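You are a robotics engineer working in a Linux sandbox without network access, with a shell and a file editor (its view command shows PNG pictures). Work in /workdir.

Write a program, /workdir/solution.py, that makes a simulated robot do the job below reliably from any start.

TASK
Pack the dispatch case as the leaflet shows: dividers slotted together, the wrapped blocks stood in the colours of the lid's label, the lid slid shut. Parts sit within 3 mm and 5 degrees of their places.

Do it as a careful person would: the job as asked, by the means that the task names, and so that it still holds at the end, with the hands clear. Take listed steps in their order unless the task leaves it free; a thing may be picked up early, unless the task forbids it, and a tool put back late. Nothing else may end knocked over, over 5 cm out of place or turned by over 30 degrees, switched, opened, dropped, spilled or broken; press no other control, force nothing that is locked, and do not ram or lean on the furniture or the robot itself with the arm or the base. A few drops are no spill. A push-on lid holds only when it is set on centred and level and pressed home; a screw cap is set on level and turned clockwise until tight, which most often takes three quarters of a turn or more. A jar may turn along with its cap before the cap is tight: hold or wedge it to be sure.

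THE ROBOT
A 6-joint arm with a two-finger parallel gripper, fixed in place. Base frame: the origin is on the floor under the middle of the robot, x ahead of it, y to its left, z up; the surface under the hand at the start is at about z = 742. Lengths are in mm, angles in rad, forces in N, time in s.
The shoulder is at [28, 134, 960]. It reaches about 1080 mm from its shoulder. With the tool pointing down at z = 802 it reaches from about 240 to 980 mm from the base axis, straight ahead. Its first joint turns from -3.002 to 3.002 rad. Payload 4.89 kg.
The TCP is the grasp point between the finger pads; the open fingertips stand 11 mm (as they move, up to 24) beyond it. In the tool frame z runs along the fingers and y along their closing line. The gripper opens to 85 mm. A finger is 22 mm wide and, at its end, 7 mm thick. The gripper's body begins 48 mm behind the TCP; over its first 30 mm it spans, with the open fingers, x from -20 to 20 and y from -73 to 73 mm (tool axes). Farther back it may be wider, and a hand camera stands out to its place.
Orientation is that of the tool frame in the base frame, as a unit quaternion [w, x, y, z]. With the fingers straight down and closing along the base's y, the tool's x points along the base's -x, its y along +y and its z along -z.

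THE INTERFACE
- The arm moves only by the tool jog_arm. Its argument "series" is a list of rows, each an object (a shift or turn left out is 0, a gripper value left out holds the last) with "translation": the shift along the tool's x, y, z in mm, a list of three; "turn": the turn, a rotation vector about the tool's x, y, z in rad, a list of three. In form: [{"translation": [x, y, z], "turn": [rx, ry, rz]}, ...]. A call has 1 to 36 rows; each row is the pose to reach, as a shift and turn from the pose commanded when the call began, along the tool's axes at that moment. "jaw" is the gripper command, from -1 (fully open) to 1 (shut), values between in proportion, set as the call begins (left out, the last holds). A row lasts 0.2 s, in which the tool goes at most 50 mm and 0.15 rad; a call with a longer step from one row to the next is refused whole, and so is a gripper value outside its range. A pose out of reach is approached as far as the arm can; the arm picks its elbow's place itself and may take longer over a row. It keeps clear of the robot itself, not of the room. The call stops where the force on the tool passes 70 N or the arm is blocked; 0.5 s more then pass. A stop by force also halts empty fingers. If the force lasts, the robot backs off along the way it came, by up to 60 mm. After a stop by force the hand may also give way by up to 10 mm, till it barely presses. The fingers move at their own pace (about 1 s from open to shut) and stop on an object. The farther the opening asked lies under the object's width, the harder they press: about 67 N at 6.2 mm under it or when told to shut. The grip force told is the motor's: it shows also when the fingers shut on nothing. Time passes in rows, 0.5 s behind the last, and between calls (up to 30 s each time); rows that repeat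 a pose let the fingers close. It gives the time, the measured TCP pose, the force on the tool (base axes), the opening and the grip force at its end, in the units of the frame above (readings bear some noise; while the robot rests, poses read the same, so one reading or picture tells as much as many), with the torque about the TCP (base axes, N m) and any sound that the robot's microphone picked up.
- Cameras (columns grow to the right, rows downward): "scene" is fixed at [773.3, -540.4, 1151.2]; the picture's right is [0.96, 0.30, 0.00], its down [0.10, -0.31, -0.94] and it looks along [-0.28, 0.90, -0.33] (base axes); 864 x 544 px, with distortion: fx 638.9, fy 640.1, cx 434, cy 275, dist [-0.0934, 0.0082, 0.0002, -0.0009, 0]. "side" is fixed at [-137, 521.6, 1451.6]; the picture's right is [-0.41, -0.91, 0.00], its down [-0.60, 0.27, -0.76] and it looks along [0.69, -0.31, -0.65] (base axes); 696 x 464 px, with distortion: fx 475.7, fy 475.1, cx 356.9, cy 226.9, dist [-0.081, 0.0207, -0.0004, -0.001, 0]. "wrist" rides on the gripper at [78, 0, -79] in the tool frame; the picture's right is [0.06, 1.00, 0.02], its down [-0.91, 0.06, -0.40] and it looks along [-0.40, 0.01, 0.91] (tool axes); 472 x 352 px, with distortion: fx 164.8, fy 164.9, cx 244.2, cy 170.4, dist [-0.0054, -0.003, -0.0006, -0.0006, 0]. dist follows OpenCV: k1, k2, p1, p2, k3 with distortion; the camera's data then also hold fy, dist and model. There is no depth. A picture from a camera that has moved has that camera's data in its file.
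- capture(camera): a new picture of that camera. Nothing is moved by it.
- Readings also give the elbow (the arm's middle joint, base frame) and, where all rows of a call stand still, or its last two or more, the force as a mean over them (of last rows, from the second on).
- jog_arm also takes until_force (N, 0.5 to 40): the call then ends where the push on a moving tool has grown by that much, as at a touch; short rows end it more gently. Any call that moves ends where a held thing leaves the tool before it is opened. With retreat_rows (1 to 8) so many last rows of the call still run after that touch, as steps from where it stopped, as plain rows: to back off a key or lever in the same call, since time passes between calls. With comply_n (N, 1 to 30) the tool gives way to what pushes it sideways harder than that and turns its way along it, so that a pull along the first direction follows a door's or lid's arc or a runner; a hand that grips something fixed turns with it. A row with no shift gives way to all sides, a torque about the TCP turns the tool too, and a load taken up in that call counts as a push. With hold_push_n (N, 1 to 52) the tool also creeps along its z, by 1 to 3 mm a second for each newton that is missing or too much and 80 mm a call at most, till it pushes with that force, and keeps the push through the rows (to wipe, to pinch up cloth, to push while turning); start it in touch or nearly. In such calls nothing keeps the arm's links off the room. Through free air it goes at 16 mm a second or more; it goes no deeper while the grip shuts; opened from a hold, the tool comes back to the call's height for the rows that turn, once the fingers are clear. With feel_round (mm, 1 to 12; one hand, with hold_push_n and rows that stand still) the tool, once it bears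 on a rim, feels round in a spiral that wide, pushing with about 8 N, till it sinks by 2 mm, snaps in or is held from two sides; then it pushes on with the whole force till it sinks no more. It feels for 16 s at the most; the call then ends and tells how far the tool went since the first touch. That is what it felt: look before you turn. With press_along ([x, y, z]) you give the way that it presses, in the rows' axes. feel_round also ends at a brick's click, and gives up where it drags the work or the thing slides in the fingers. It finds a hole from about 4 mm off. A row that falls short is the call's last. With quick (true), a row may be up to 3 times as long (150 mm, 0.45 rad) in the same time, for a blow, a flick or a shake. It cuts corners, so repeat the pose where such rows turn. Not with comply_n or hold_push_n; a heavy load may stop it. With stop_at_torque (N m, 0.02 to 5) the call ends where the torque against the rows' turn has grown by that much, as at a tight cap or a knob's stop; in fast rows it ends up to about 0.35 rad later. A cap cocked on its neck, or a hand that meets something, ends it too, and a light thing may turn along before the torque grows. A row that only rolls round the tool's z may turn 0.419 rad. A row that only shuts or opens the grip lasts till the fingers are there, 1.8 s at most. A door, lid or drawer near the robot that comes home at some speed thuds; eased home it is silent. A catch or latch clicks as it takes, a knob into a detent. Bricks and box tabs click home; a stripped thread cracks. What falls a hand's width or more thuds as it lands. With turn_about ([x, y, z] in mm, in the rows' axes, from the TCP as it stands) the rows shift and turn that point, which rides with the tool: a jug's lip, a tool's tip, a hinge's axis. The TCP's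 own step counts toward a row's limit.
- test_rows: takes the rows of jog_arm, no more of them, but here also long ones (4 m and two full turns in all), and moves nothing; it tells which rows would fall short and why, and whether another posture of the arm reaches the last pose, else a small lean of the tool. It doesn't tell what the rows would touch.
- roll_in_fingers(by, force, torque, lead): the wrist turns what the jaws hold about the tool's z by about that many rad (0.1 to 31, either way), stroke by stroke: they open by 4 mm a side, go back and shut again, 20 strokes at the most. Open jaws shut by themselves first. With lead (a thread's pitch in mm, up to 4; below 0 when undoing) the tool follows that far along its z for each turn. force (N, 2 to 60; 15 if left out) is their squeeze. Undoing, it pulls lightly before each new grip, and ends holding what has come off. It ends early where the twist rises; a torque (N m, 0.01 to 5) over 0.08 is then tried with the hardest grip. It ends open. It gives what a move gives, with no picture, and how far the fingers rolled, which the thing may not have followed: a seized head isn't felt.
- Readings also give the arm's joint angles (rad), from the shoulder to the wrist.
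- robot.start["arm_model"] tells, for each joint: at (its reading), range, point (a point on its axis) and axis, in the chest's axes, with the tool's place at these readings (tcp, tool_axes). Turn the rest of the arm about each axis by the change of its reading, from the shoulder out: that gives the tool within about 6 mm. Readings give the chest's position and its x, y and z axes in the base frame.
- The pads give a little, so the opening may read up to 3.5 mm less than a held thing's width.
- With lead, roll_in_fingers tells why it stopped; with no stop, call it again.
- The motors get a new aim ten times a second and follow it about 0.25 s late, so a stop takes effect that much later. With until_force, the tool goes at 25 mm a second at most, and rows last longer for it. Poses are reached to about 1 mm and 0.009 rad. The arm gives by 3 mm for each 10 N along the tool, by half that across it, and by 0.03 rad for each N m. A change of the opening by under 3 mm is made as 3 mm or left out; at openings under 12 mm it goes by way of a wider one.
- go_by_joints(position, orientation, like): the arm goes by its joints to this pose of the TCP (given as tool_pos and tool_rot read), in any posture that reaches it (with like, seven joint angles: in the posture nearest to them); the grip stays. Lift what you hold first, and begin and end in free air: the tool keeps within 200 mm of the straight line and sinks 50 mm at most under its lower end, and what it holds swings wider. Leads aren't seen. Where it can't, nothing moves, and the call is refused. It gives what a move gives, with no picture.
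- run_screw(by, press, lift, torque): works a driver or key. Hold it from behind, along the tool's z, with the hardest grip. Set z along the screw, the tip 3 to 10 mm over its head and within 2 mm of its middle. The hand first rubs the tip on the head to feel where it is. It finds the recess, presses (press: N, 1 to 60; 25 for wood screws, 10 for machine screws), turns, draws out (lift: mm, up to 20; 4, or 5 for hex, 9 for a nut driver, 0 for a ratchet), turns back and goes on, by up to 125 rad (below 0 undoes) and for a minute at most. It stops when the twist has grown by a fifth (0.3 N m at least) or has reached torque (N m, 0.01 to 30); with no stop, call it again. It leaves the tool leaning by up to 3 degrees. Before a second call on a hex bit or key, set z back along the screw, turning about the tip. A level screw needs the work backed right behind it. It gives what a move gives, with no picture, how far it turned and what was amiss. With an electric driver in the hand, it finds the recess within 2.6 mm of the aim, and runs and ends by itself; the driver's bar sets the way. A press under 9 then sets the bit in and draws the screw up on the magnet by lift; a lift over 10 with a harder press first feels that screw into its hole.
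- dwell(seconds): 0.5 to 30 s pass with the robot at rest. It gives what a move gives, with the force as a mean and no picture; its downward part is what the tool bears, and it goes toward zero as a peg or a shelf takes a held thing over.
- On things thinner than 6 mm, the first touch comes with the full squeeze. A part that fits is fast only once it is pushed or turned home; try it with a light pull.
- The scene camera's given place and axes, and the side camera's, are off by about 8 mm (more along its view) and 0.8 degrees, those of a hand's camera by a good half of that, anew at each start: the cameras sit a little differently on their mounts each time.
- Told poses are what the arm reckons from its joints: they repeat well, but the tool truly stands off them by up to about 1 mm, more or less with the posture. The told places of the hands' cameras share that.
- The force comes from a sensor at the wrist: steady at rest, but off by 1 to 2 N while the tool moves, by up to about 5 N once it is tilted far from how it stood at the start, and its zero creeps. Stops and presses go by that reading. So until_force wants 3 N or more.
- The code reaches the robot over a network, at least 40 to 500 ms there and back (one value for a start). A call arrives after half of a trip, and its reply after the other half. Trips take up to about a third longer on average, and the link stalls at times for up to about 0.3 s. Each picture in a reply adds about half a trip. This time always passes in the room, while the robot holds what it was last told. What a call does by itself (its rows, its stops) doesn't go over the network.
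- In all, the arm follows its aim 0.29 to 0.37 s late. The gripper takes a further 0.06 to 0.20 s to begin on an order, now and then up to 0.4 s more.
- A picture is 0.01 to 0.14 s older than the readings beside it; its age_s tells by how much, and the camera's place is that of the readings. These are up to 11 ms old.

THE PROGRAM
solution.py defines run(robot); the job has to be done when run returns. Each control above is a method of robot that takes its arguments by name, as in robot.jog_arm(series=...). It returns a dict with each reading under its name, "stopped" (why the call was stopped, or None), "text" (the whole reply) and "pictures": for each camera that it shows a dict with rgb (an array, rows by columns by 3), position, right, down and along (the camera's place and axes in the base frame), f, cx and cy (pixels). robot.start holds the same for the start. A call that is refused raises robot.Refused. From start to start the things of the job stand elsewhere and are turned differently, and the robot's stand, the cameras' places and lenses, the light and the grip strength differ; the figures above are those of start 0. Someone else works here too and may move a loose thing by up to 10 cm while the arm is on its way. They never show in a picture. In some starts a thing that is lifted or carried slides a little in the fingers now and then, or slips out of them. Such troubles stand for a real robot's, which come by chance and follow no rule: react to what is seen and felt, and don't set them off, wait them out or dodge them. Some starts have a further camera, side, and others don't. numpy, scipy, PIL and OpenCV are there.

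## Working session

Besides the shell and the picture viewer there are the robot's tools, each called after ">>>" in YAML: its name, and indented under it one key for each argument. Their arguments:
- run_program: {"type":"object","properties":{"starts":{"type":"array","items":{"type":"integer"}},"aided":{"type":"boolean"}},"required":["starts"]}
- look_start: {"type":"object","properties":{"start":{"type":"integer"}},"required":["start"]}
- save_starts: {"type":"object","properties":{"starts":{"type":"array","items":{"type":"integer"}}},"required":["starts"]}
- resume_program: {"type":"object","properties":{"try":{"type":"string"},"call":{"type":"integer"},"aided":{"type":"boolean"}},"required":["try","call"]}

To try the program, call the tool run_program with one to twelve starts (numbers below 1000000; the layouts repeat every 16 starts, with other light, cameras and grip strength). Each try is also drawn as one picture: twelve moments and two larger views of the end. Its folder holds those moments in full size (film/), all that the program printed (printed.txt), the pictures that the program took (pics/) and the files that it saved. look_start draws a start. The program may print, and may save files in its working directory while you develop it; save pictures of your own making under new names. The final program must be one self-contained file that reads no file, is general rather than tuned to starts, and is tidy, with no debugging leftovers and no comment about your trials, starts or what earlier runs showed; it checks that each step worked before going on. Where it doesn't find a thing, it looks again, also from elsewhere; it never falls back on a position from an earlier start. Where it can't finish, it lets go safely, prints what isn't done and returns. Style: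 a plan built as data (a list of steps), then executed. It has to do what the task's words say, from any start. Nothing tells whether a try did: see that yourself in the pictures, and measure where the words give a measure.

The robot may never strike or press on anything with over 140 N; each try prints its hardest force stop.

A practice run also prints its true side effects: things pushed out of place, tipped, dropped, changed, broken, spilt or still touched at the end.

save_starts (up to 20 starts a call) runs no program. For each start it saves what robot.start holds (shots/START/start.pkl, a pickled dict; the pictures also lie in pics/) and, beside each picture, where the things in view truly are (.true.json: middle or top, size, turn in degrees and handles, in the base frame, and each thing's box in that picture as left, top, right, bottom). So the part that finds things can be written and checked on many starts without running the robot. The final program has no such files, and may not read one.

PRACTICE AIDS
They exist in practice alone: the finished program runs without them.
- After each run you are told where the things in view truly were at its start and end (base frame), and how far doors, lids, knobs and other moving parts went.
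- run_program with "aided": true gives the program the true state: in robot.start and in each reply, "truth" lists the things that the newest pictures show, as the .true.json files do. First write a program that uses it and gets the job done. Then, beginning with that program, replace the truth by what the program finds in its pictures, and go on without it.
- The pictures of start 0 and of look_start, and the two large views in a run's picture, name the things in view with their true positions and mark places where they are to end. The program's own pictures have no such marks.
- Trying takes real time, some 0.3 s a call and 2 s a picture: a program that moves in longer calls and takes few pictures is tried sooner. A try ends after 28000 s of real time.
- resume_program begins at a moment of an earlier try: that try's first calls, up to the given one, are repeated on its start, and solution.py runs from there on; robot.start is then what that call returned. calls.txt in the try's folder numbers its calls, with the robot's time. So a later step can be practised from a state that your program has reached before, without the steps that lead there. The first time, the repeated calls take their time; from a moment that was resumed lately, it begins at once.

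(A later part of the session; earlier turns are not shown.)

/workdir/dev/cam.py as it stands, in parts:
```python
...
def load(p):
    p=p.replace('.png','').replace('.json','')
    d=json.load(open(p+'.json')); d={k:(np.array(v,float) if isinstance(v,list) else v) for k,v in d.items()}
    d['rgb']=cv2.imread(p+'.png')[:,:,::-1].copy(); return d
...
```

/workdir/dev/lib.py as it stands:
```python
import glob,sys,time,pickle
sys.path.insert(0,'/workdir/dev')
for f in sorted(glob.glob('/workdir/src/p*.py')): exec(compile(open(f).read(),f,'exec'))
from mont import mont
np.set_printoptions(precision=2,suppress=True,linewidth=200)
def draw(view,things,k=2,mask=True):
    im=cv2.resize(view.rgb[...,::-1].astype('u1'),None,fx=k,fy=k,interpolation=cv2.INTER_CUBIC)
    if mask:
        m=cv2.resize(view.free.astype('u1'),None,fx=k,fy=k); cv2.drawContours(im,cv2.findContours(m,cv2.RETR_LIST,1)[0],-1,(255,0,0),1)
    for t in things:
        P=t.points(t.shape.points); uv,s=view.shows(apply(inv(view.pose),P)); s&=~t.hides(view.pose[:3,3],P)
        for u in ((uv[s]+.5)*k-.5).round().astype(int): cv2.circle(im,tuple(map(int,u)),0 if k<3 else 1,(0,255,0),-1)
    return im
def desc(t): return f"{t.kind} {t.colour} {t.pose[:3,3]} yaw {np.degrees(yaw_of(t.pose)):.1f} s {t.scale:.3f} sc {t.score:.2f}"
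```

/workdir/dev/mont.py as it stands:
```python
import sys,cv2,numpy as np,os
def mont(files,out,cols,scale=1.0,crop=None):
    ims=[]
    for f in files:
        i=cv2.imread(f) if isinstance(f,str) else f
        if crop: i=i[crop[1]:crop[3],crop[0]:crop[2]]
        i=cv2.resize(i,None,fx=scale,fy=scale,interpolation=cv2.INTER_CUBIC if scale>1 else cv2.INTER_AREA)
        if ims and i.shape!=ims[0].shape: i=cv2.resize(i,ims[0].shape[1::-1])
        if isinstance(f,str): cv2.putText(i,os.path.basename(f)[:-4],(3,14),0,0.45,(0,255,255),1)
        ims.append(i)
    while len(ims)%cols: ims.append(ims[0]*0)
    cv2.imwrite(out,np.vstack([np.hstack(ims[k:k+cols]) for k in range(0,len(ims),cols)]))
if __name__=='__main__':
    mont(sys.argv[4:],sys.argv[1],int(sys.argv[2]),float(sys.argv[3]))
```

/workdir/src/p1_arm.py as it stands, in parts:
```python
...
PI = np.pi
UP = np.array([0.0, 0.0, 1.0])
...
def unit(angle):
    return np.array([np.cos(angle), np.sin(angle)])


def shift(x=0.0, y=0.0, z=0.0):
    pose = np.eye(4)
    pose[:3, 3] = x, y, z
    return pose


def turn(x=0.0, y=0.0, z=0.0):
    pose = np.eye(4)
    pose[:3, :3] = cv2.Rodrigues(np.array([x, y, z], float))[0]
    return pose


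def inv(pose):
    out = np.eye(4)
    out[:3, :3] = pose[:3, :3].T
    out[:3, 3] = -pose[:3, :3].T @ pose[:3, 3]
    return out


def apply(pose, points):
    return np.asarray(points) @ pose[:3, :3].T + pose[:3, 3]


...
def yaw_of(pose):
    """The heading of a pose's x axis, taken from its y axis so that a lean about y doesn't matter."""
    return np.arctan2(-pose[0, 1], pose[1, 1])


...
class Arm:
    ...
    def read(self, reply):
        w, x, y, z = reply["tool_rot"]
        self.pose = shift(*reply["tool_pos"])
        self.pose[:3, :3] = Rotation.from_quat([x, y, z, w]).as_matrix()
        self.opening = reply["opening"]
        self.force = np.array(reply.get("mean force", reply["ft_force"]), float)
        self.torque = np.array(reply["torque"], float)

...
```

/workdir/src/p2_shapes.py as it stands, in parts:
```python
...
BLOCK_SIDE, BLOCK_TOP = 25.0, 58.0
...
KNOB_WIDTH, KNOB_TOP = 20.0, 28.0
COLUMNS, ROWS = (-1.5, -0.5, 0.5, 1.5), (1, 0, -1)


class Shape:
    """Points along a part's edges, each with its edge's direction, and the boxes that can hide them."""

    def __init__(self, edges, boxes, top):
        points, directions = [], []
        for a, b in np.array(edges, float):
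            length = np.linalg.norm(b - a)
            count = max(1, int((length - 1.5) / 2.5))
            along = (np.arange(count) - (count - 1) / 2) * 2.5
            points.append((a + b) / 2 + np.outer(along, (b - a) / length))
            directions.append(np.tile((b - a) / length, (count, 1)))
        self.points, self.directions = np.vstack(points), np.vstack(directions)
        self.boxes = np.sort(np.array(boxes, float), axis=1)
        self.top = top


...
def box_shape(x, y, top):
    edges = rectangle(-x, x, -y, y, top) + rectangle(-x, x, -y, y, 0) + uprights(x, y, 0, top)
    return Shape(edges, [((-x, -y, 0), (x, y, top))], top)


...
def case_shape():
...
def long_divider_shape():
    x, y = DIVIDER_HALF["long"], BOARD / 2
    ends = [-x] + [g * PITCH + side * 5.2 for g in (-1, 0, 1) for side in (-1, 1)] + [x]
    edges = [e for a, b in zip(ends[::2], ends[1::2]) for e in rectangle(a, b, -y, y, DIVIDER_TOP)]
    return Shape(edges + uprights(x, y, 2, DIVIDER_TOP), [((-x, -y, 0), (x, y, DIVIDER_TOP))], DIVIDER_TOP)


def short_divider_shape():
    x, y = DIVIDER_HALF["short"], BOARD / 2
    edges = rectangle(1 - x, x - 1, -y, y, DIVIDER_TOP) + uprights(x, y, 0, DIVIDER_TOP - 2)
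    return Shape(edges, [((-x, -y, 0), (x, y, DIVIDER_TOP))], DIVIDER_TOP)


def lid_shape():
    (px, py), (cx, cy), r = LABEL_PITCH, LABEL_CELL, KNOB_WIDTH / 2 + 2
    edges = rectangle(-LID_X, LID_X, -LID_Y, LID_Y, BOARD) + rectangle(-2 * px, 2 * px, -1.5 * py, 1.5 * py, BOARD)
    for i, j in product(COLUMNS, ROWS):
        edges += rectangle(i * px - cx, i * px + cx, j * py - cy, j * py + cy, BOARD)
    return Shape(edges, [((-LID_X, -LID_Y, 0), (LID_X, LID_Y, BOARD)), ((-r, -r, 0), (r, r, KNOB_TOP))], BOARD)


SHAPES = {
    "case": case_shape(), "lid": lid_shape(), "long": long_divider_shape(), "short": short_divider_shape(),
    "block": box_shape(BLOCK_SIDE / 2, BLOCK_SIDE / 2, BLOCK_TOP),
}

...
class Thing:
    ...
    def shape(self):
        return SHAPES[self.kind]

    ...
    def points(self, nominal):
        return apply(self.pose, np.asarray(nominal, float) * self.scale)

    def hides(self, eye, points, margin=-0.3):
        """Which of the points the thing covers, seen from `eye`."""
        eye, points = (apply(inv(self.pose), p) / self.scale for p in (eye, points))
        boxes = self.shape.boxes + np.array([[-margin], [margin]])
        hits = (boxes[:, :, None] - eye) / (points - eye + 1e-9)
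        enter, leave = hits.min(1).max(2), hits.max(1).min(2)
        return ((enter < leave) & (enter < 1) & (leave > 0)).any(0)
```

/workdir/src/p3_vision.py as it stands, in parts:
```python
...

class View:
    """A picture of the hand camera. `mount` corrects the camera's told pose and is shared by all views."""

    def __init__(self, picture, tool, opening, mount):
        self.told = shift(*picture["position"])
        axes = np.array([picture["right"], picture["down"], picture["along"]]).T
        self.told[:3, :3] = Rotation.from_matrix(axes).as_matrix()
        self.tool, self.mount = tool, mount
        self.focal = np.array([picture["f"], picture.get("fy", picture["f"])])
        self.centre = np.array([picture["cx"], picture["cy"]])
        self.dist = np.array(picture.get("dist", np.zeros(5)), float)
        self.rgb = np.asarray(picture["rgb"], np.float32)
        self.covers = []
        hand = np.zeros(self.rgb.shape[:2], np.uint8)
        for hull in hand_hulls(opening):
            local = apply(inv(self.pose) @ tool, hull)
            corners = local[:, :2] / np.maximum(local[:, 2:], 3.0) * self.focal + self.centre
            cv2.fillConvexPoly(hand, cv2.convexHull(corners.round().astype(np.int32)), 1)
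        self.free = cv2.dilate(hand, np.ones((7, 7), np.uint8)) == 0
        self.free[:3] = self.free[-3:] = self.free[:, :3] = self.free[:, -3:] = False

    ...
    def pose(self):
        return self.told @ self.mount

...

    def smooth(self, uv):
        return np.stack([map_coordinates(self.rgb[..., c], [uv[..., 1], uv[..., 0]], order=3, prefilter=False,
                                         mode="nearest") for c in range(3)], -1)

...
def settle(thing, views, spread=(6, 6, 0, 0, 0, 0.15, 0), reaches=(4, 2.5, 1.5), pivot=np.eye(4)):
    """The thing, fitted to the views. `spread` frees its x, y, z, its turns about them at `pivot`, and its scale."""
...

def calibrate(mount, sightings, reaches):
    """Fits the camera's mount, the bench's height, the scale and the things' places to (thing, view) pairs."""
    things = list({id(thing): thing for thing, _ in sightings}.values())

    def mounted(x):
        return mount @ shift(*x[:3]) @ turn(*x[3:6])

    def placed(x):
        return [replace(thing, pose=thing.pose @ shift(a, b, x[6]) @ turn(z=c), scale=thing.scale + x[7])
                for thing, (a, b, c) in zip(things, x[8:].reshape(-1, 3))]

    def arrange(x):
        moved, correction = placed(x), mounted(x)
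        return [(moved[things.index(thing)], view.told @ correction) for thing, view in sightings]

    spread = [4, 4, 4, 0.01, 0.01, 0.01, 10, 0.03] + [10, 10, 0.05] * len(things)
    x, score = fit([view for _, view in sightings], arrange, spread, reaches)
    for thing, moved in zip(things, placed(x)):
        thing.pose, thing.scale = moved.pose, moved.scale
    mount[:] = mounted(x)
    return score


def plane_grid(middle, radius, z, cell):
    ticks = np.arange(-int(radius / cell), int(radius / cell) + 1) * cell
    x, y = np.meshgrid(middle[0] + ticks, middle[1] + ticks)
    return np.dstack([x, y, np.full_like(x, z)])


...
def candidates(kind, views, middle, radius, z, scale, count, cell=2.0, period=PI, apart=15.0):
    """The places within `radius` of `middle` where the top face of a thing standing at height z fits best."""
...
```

View /workdir/dev/a.png

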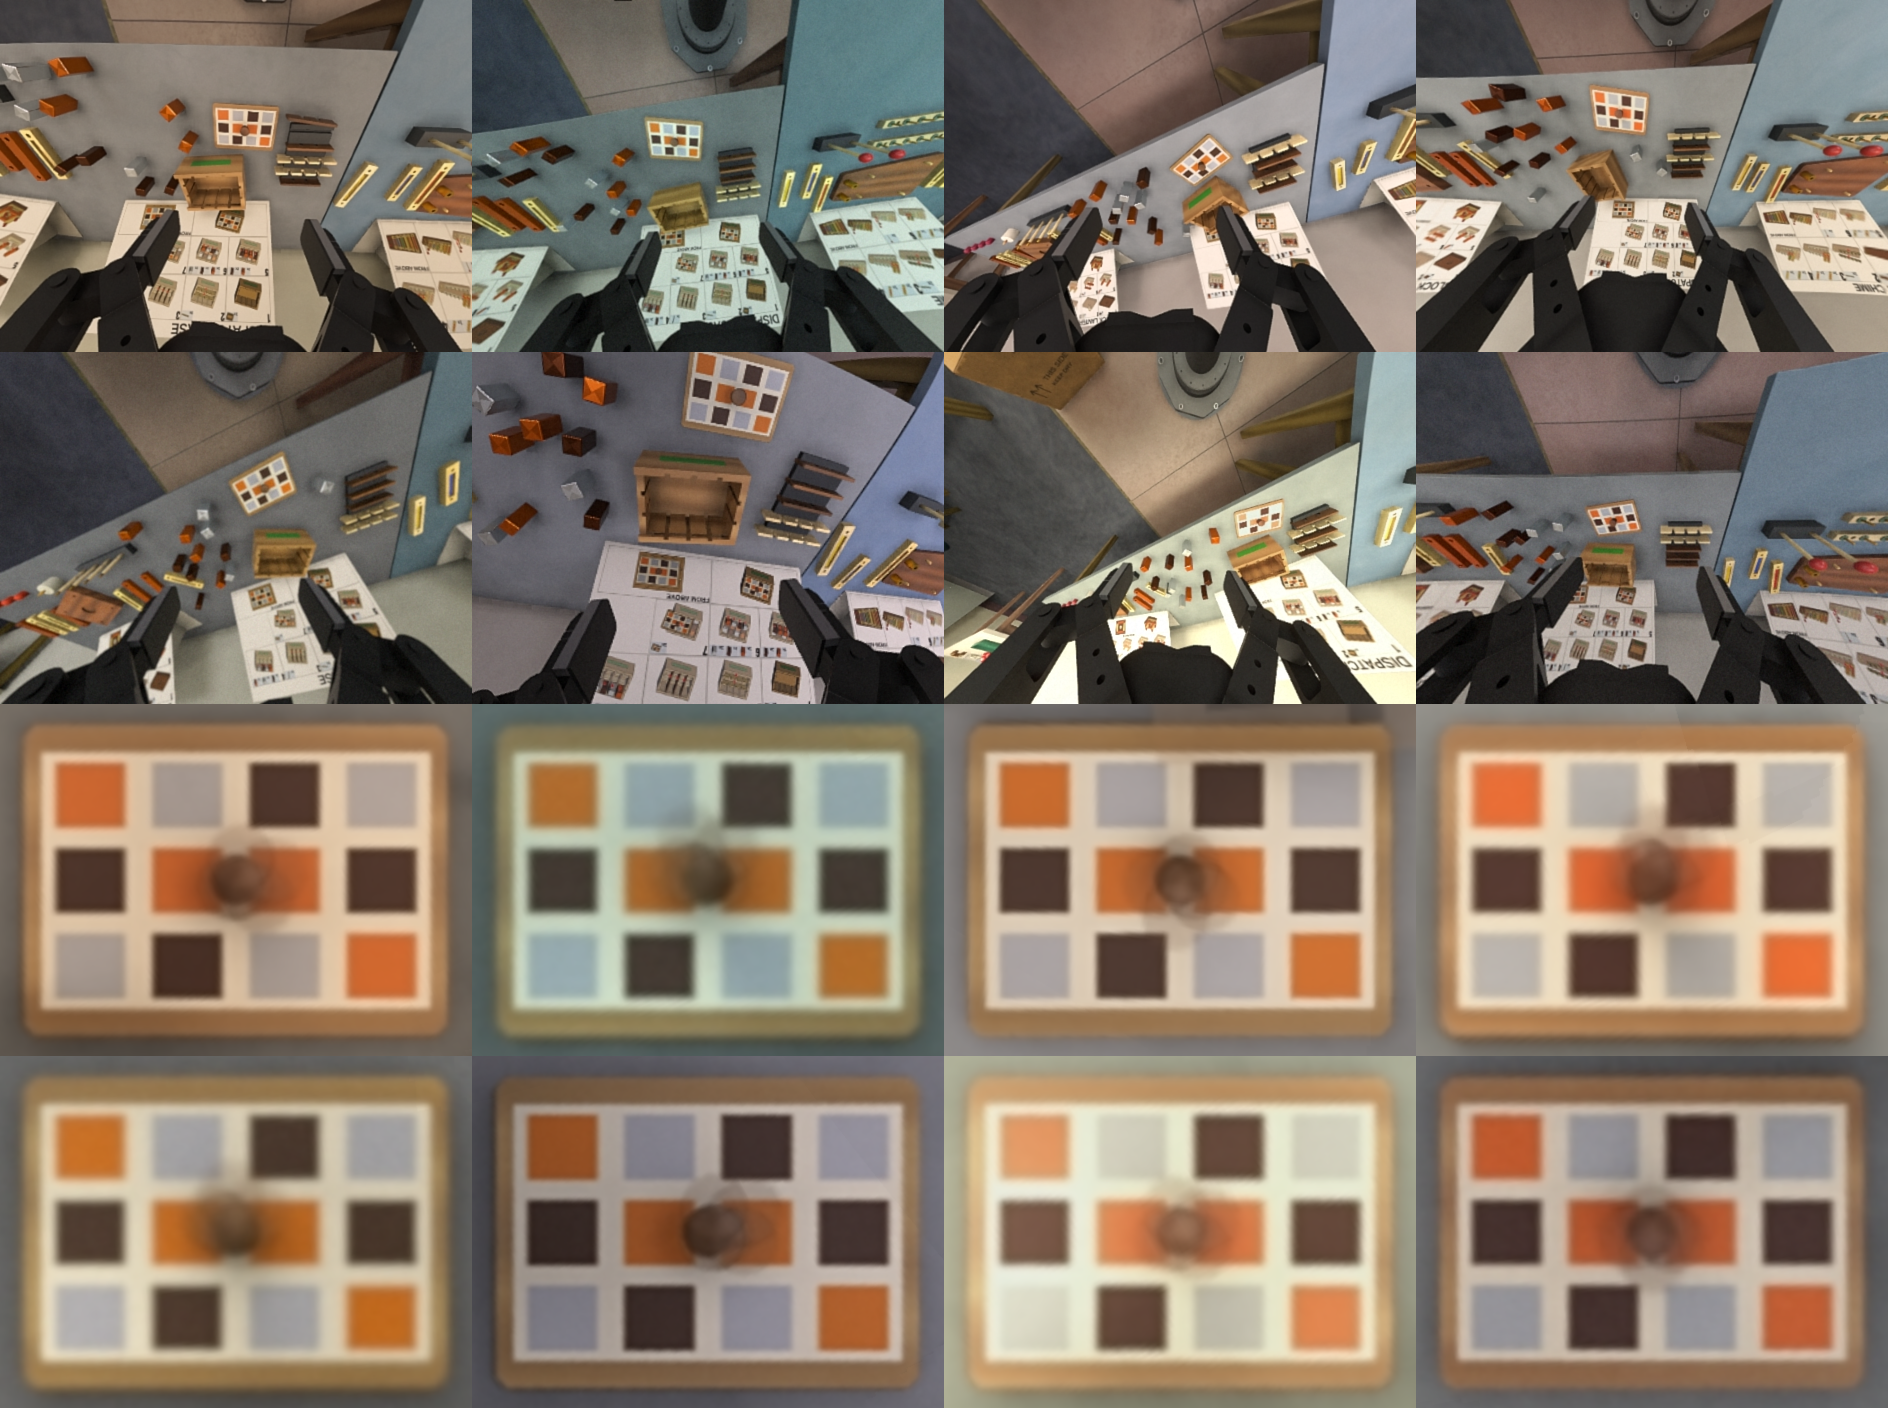

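```bash
cd /workdir/dev && cat > t6.py <<'E'
from lib import *
import warnings; warnings.simplefilter('ignore')
C=pickle.load(open('cal.pkl','rb')); ims=[]
def leaf(W=220,L=330,lean=.5):
    c=[(-W,0,0),(W,0,0),(W,L*np.sin(lean),L*np.cos(lean)),(-W,L*np.sin(lean),L*np.cos(lean))]
    return Shape([(c[k-1],c[k]) for k in range(4)],[((-1,100,0),(1,101,1))],0)
SHAPES['leaflet']=leaf()
for s in (0,1,3,6,7,8,10,13):
    T,log=pickle.load(open(f'/workdir/runs/007_start{s}/data.pkl','rb'))
    mount,lp,cp,sc=C[s]; V=[View(p,tool,op,mount) for tag,p,tool,op,aim in log][:14]
    case=Thing('case',cp,sc)
    for v in V: v.covers=[case]
    az=np.arctan2(cp[1,3],cp[0,3]-60)
    cs=candidates('leaflet',V,case.xy+unit(az)*110,200,cp[2,3],1.0,4,cell=4,apart=40)
    r=[]
    for c in cs:
        if c.pose[:2,1]@unit(az)<0: c.pose=c.pose@turn(z=PI)
        r.append((c.score,settle(c,V,(30,5,0,.1,0,.03,.1),(12,8,6,4,2.5,1.5))))
    f=max((b for a,b in r),key=lambda t:t.score)
    print(s,[(round(a,2),round(float(b.score),2)) for a,b in r],desc(f),'lean',round(.5-np.arcsin(f.pose[2,1]),3),'case in leaf',apply(inv(shift(*f.pose[:3,3])@turn(z=yaw_of(f.pose))),cp[:3,3]))
    ims.append(draw(V[0],[f],1))
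mont(ims,'a.png',4)
E
python3 t6.py
```

```text
0 [(0.35, 0.64), (0.33, 0.33), (0.32, 0.35), (0.29, 0.57)] leaflet  [697.53 451.27 742.56] yaw -40.2 s 1.021 sc 0.64 lean 0.47 case in leaf [ -76.46 -104.48    0.  ]
1 [(0.47, 0.69), (0.39, 0.51), (0.37, 0.32), (0.36, 0.17)] leaflet  [115.12 774.9  749.23] yaw -0.4 s 1.007 sc 0.69 lean 0.46 case in leaf [  48.61 -107.73    0.  ]
3 [(0.38, 0.5), (0.36, 0.47), (0.35, 0.37), (0.34, 0.09)] leaflet  [259.16 915.32 746.41] yaw -8.6 s 1.045 sc 0.50 lean 0.464 case in leaf [ 102.08 -146.33    0.  ]
6 [(0.44, 0.79), (0.39, 0.38), (0.27, 0.34), (0.23, 0.1)] leaflet  [134.13 784.77 747.1 ] yaw -2.7 s 0.926 sc 0.79 lean 0.47 case in leaf [ 150.86 -136.98    0.  ]
7 [(0.52, 0.7), (0.45, 0.36), (0.45, 0.36), (0.39, 0.36)] leaflet  [705.58 503.73 733.1 ] yaw -39.8 s 0.990 sc 0.70 lean 0.474 case in leaf [ -15.32 -139.36    0.  ]
8 [(0.59, 0.72), (0.48, 0.38), (0.48, 0.55), (0.47, 0.35)] leaflet  [720.69 292.86 733.74] yaw -87.4 s 1.034 sc 0.72 lean 0.466 case in leaf [  87.33 -150.21    0.  ]
10 [(0.53, 0.73), (0.46, 0.38), (0.41, 0.44), (0.39, 0.33)] leaflet  [313.22 860.92 738.07] yaw 3.0 s 0.980 sc 0.73 lean 0.458 case in leaf [ -29.03 -143.01    0.  ]
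13 [(0.47, 0.72), (0.45, 0.53), (0.42, 0.51), (0.4, 0.17)] leaflet  [291.75 915.24 736.59] yaw 5.3 s 0.932 sc 0.72 lean 0.476 case in leaf [ -75.91 -135.64    0.  ]
```

View /workdir/dev/a.png

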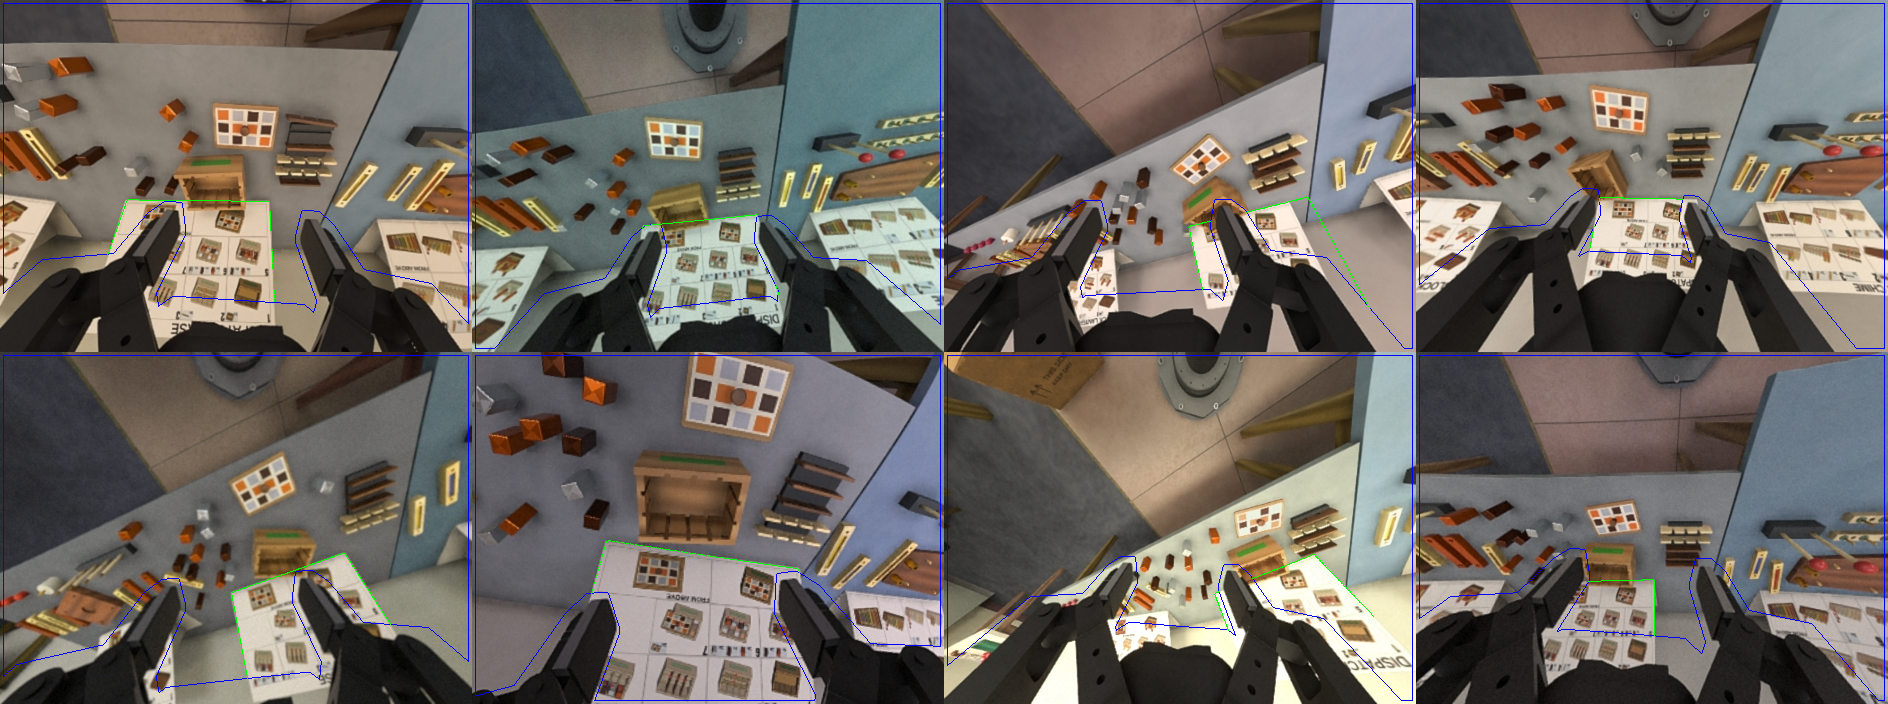

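```bash
cd /workdir && python3 - <<'E'
import re
p='src/p2_shapes.py'; s=open(p).read()
s=s.replace('''COLUMNS, ROWS = (-1.5, -0.5, 0.5, 1.5), (1, 0, -1)
''','''COLUMNS, ROWS = (-1.5, -0.5, 0.5, 1.5), (1, 0, -1)
LEAFLET_HALF, LEAFLET_BACK, LEAFLET_TOP = 220.0, 150.0, 295.0
''')
s=s.replace('''    """Points along a part's edges, each with its edge's direction, and the boxes that can hide them."""

    def __init__(self, edges, boxes, top):''','''    """Points along a part's edges, each with its edge's direction, and the boxes that make up its bulk."""

    def __init__(self, edges, boxes, top):''')
s=s.replace('''SHAPES = {
    "case": case_shape(), "lid": lid_shape(), "long": long_divider_shape(), "short": short_divider_shape(),
    "block": box_shape(BLOCK_SIDE / 2, BLOCK_SIDE / 2, BLOCK_TOP),
}''','''def leaflet_shape():
    x, y, z = LEAFLET_HALF, LEAFLET_BACK, LEAFLET_TOP
    edges = [((-x, 0, 0), (x, 0, 0)), ((-x, 0, 0), (-x, y, z)), ((x, 0, 0), (x, y, z))]
    return Shape(edges, [((-x, y * k / 20, 0), (x, y + 20, z * (k + 1) / 20)) for k in range(22)], 0.0)


SHAPES = {
    "case": case_shape(), "lid": lid_shape(), "long": long_divider_shape(), "short": short_divider_shape(),
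    "block": box_shape(BLOCK_SIDE / 2, BLOCK_SIDE / 2, BLOCK_TOP), "leaflet": leaflet_shape(),
}''')
s=s.replace('''    def hides(self, eye''','''    def moved(self, motion):
        return replace(self, pose=motion @ self.pose)

    def nudged(self, motion):
        return replace(self, pose=self.pose @ motion)

    def distances(self, points):
        """How far the points are from the thing; below 0 inside it."""
        local, boxes = apply(inv(self.pose), points), self.shape.boxes[:, :, None] * self.scale
        out = np.maximum(boxes[:, 0] - local, local - boxes[:, 1])
        return (np.linalg.norm(np.maximum(out, 0), axis=2) + np.minimum(out.max(2), 0)).min(0)

    def hides(self, eye''')
open(p,'w').write(s)

p='src/p3_vision.py'; s=open(p).read()
s=s.replace('''    def __init__(self, picture, tool, opening, mount):
        self.told = shift(*picture["position"])
        axes = np.array([picture["right"], picture["down"], picture["along"]]).T
        self.told[:3, :3] = Rotation.from_matrix(axes).as_matrix()
        self.tool, self.mount = tool, mount''','''    def __init__(self, picture, bracket, mount, opening):
        self.told, self.mount = told_pose(picture), mount
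        self.tool = self.told @ inv(bracket)''')
s=s.replace("local = apply(inv(self.pose) @ tool, hull)","local = apply(inv(self.pose) @ self.tool, hull)")
s=s.replace('''class View:
    """A picture of the hand camera. `mount` corrects the camera's told pose and is shared by all views."""
''','''def told_pose(picture):
    pose = shift(*picture["position"])
    pose[:3, :3] = Rotation.from_matrix(np.array([picture["right"], picture["down"], picture["along"]]).T).as_matrix()
    return pose


class View:
    """A picture of the hand camera. `bracket` is its told pose on the tool; `mount`, shared by all views, corrects it."""
''')
s=s.replace('''        self.covers = []
''','''        self.covers, self.ground = [], np.zeros(3)
''')
s=s.replace('''    def smooth(self, uv):''','''    def tones(self, points):
        """Like `colours`, but as logarithms and against the colour of the bench top."""
        colours, seen = self.colours(points)
        return np.log(colours + 10) - self.ground, seen

    def balance(self, ground, z):
        """Takes the commonest colour near `ground` for that of the bench top: the exposure varies."""
        self.ground = ground
        tones, seen = self.tones(plane_grid(self.pose[:2, 3], 300, z, 6))
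        tones, mode = np.vstack([tones[seen], np.zeros((20, 3))]), np.zeros(3)
        for _ in range(8):
            off = tones - mode
            weights = np.exp(-0.5 * ((off - 0.7 * off.mean(1, keepdims=True)) ** 2).sum(1) / 0.06 ** 2)
            mode = weights @ tones / weights.sum()
        self.ground = ground + mode

    def smooth(self, uv):''')
s=s.replace('''def calibrate(mount''','''def best_fit(guesses, views, *how):
    return max((settle(guess, views, *how) for guess in guesses), key=lambda thing: thing.score)


def calibrate(mount''')
s+='''

# ---------------------------------------------------------------- colours
# Each colour as (brightness, redness) against the bench top.

TONES = {
    "label": {"copper": (-0.1, 1.0), "silver": (0.35, 0.0), "dark": (-0.55, 0.4)},
    "block": {"copper": (-0.9, 1.65), "silver": (-0.15, 0.0), "dark": (-1.4, 0.9)},
    "long": {"cream": (0.5, 0.25), "": (-0.2, 0.3)},
    "short": {"brown": (-0.4, 0.6), "": (-0.1, 0.0)},
}
SWATCHES = {
    "block": list(product((-5, 5), (-5, 5), (12, 24, 36, 48))),
    "long": [(x, 0, 31.5) for x in (-60, -55, -50, -22, -17, -12, 12, 17, 22, 50, 55, 60)],
    "short": [(x, 0, 31.5) for x in range(-44, 45, 8)],
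}


def colour_at(points, views, palette):
    """The name of the colour that the views show at the points; empty if it is none of the palette."""
    tones = np.vstack([tones[seen] for tones, seen in (view.tones(points[None]) for view in views)])
    if not len(tones):
        return ""
    red, green, blue = np.median(tones, axis=0)
    off = {name: np.hypot((red + green + blue) / 3 - a, 0.7 * (red - blue - b)) for name, (a, b) in palette.items()}
    return min(off, key=off.get) if min(off.values()) < 0.6 else ""


def colour_of(thing, views):
    return colour_at(thing.points(SWATCHES[thing.kind]), views, TONES[thing.kind])


def relief(views, grid):
    """How high whatever stands on each point of the bench may be, going by where the views show the bare top."""
    heights, standing = np.zeros(grid.shape[:2]), np.ones(grid.shape[:2], bool)
    for level in range(0, 150, 10):
        looks = bare = 0
        for view in views:
            tones, seen = view.tones(grid + level * UP)
            shade = tones.mean(2)
            tint = np.linalg.norm(tones - shade[..., None], axis=2)
            looks, bare = looks + seen, bare + (seen & (tint < 0.09) & (-0.45 < shade) & (shade < 0.2))
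        standing &= bare <= 0.25 * looks
        heights[standing] = level + 10
    return heights
'''
open(p,'w').write(s)
E
cat >> dev/lib.py <<'E'
def load7(s):
    C=pickle.load(open('/workdir/dev/cal.pkl','rb'))
    T,log=pickle.load(open(f'/workdir/runs/007_start{s}/data.pkl','rb'))
    mount,lp,cp,sc=C[s]; br=inv(log[0][2])@told_pose(log[0][1])
    V=[View(p,br,mount,op) for tag,p,tool,op,aim in log]
    lid,case=Thing('lid',lp,sc),Thing('case',cp,sc)
    ring=lid.points([[(*(unit(a)*(115,95)),0) for a in np.linspace(0,2*PI,60)]])
    g=np.median(np.vstack([t[k] for t,k in (v.tones(ring) for v in V[:1]+V[10:14])]),0)
    for v in V: v.balance(g,cp[2,3]); v.covers=[case]
    return T,V,lid,case
E
cat > dev/t7.py <<'E'
from lib import *
ims=[]
for s in (0,1,3,6,7,8,10,13):
    T,VV,lid,case=load7(s); V=VV[:14]; z=case.pose[2,3]; sc=case.scale
    for kind,n,per,ap in (('block',30,PI/2,15),('long',5,PI,20),('short',12,PI,20)):
        t0=time.time()
        cs=candidates(kind,V,case.xy,520 if kind=='block' else 400,z+(0 if kind=='block' else 3),sc,n,period=per,apart=ap); t1=time.time()
        r=[]
        for c in cs:
            if not colour_of(c,V): r.append('-'); continue
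            f=settle(c,V,(6,6,0 if kind=='block' else 2,0,0,.15,0),reaches=(2.5,1.5))
            tr=[(np.linalg.norm(f.xy-t['centre'][:2]),t['name'][:1]) for t in T if kind in t['name']]
            r.append(f"{c.score*100:.0f}/{f.score*100:.0f}"+colour_of(f,V)[:1].upper()+(f"{min(tr)[1]}{min(tr)[0]:.0f}" if min(tr)[0]<10 else ''))
        print(s,kind,round(t1-t0,1),round(time.time()-t1,1),' '.join(r))
    t0=time.time(); H=relief(V,plane_grid(case.xy,550,z,5)); print(round(time.time()-t0,1))
    ims+=[cv2.resize(cv2.applyColorMap((H*1.6).astype('u1'),cv2.COLORMAP_TURBO),(442,442),interpolation=0)[::-1]]
mont(ims,'a.png',4)
E
cd dev && python3 t7.py
```

```text
0 block 0.9 0.8 60/59S 59/54Ss1 59/61C 56/51Ss1 56/55Ss1 55/62Dd1 54/64Cc1 54/64Cc1 52/62Dd1 51/64Cc1 48/60Dd1 44/70Dd1 39/27S 39/18S 34/14S 33/27S 32/33S 31/27S 30/18S 30/34S 30/16S 30/14S 29/16S 29/17S 28/27S - 27/36S 26/25S 26/14C 25/16S
0 long 1.9 0.1 66/85Cl1 64/82Cl1 - 47/37C -
0 short 1.3 0.2 68/84Bs1 67/82Bs1 - - 58/53B 55/54B 53/62B - 52/63B - - -
1.2
1 block 0.9 0.8 60/39Ss1 54/49S 52/47Ss1 52/43Ss1 52/65Dd0 52/60Cc1 51/62Cc1 50/59C 50/59Dd1 49/54Cc0 48/61Dd1 45/65Dd1 38/20S 38/14S 34/13S 30/29S 28/16S 27/19S - 26/17S 25/13S 25/31S 25/13S 25/9C 24/29S 24/13S 24/16S 24/26S 24/24S 24/16S
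1 long 1.9 0.1 71/84Cl1 67/83Cl1 - - -
1 short 1.3 0.2 74/83Bs0 71/85Bs0 69/76Bs3 66/69B 62/72Bs7 58/59B 56/40B - 54/38B - - -
1.2
3 block 0.9 0.8 59/58S 56/68Dd0 56/62Cc1 55/63C 55/55Ss1 53/65Cc0 53/53Ss0 51/61Dd1 51/68Dd1 51/64Cc1 47/65Dd1 43/11S 41/56Ss0 30/14S - - 29/6S 28/10C 26/11S 26/25S 26/11S 26/26S 25/9S 25/26S 25/6S 25/16S 25/11S 25/45S 24/20S 24/17S
3 long 2.2 0.1 71/89Cl1 67/87Cl0 54/54C - -
3 short 1.4 0.2 80/84Bs0 73/84Bs1 72/68B 71/61B 70/70Bs7 62/59B - - - 56/55B - -
1.2
6 block 0.8 0.8 60/59S 56/60Ss1 56/61Ss1 56/67Ss1 52/65Dd1 51/70Cc1 51/63Cc2 50/64Dd2 50/69Cc1 49/63C 45/61Dd2 44/67Dd2 33/16S 33/15S 32/16S 32/11S 31/22S 30/30S 29/18S 28/13S 28/28S 28/20S 27/37S 27/16D 26/33S 26/7S 25/12S 25/17C - 24/15S
6 long 1.9 0.1 52/86Cl1 - 50/88Cl1 - -
6 short 1.3 0.1 73/74Bs1 60/84Bs1 59/54B 58/77Bs1 - - 55/50B - - - - -
1.2
7 block 0.8 0.8 67/40Ss1 62/38Ss0 59/48S 59/43Ss0 53/60Cc1 51/60Cc0 51/48C 50/59Dd0 48/16S 47/50Dd1 47/54Cc0 45/57Dd0 45/54Dd1 37/10S 31/11S 28/30S 28/12S 27/23S - 26/9S 25/18S - 24/16S 23/9S 23/26S 23/9S 23/11C 23/18S 22/24S 21/12S
7 long 1.9 0.1 64/73Cl0 64/73Cl1 - - -
7 short 1.3 0.2 70/77Bs0 70/77Bs1 66/72Bs0 - 57/56B - 56/55B 54/56B 53/55B - 51/54B -
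1.2
8 block 1.0 0.9 68/57Cc1 64/53Cc0 60/57C 58/64Cc0 58/59Dd0 54/49Ss1 54/52Ss1 54/52Ss1 53/55Dd1 49/56Dd0 48/61Dd1 41/50S - 35/20S 35/32S 34/19S 30/31S 29/15S 29/18S 27/44S 27/10C 27/32D 26/19S 26/19S 25/14S 25/14S 25/15S 25/17S 25/17S 24/27S
8 long 2.1 0.1 69/82Cl1 68/82Cl1 - 44/53C 44/52C
8 short 1.2 0.3 71/81Bs1 70/82Bs0 68/81Bs0 54/56B 53/53B 52/53B 51/58B - 49/56B - - 48/54B
1.2
10 block 0.9 0.8 62/59Ss0 59/62S 53/72Cc0 50/69Dd1 50/67Cc0 49/70Dd1 49/72C 47/70Dd1 47/70Dd1 46/68Cc1 44/51Ss1 43/57Ss1 39/11S 37/16S 33/44S 32/18S 31/10S 31/9S 30/11S 29/17S 29/35S 29/32S 29/33S 28/14S 27/15S 26/40S 26/35S 26/31S - -
10 long 1.9 0.1 66/84Cl1 66/78Cl1 - - -
10 short 1.3 0.3 77/81Bs1 76/75Bs0 69/81Bs1 67/55B 62/52B 60/60B 60/66B - 58/47B 55/51B - 53/57B
1.3
13 block 0.9 0.8 61/54S 61/52Ss0 60/54Ss0 60/63Cc0 58/55Cc0 57/51Ss0 55/61Cc1 53/65Dd0 52/65Dd1 47/60Dd1 45/56Dd0 43/63C 42/26S 40/28S 39/39S 39/17S 36/17S 35/16S 34/28S - 29/18C 29/26S 29/16S 28/21S 28/30S 28/19S 28/17S 27/14S 27/12C 27/15C
13 long 1.9 0.1 65/87Cl0 62/86Cl0 49/51C 48/57C -
13 short 1.3 0.1 68/81Bs0 66/82Bs0 64/79Bs0 - - - - - - - 53/50B -
1.2
```

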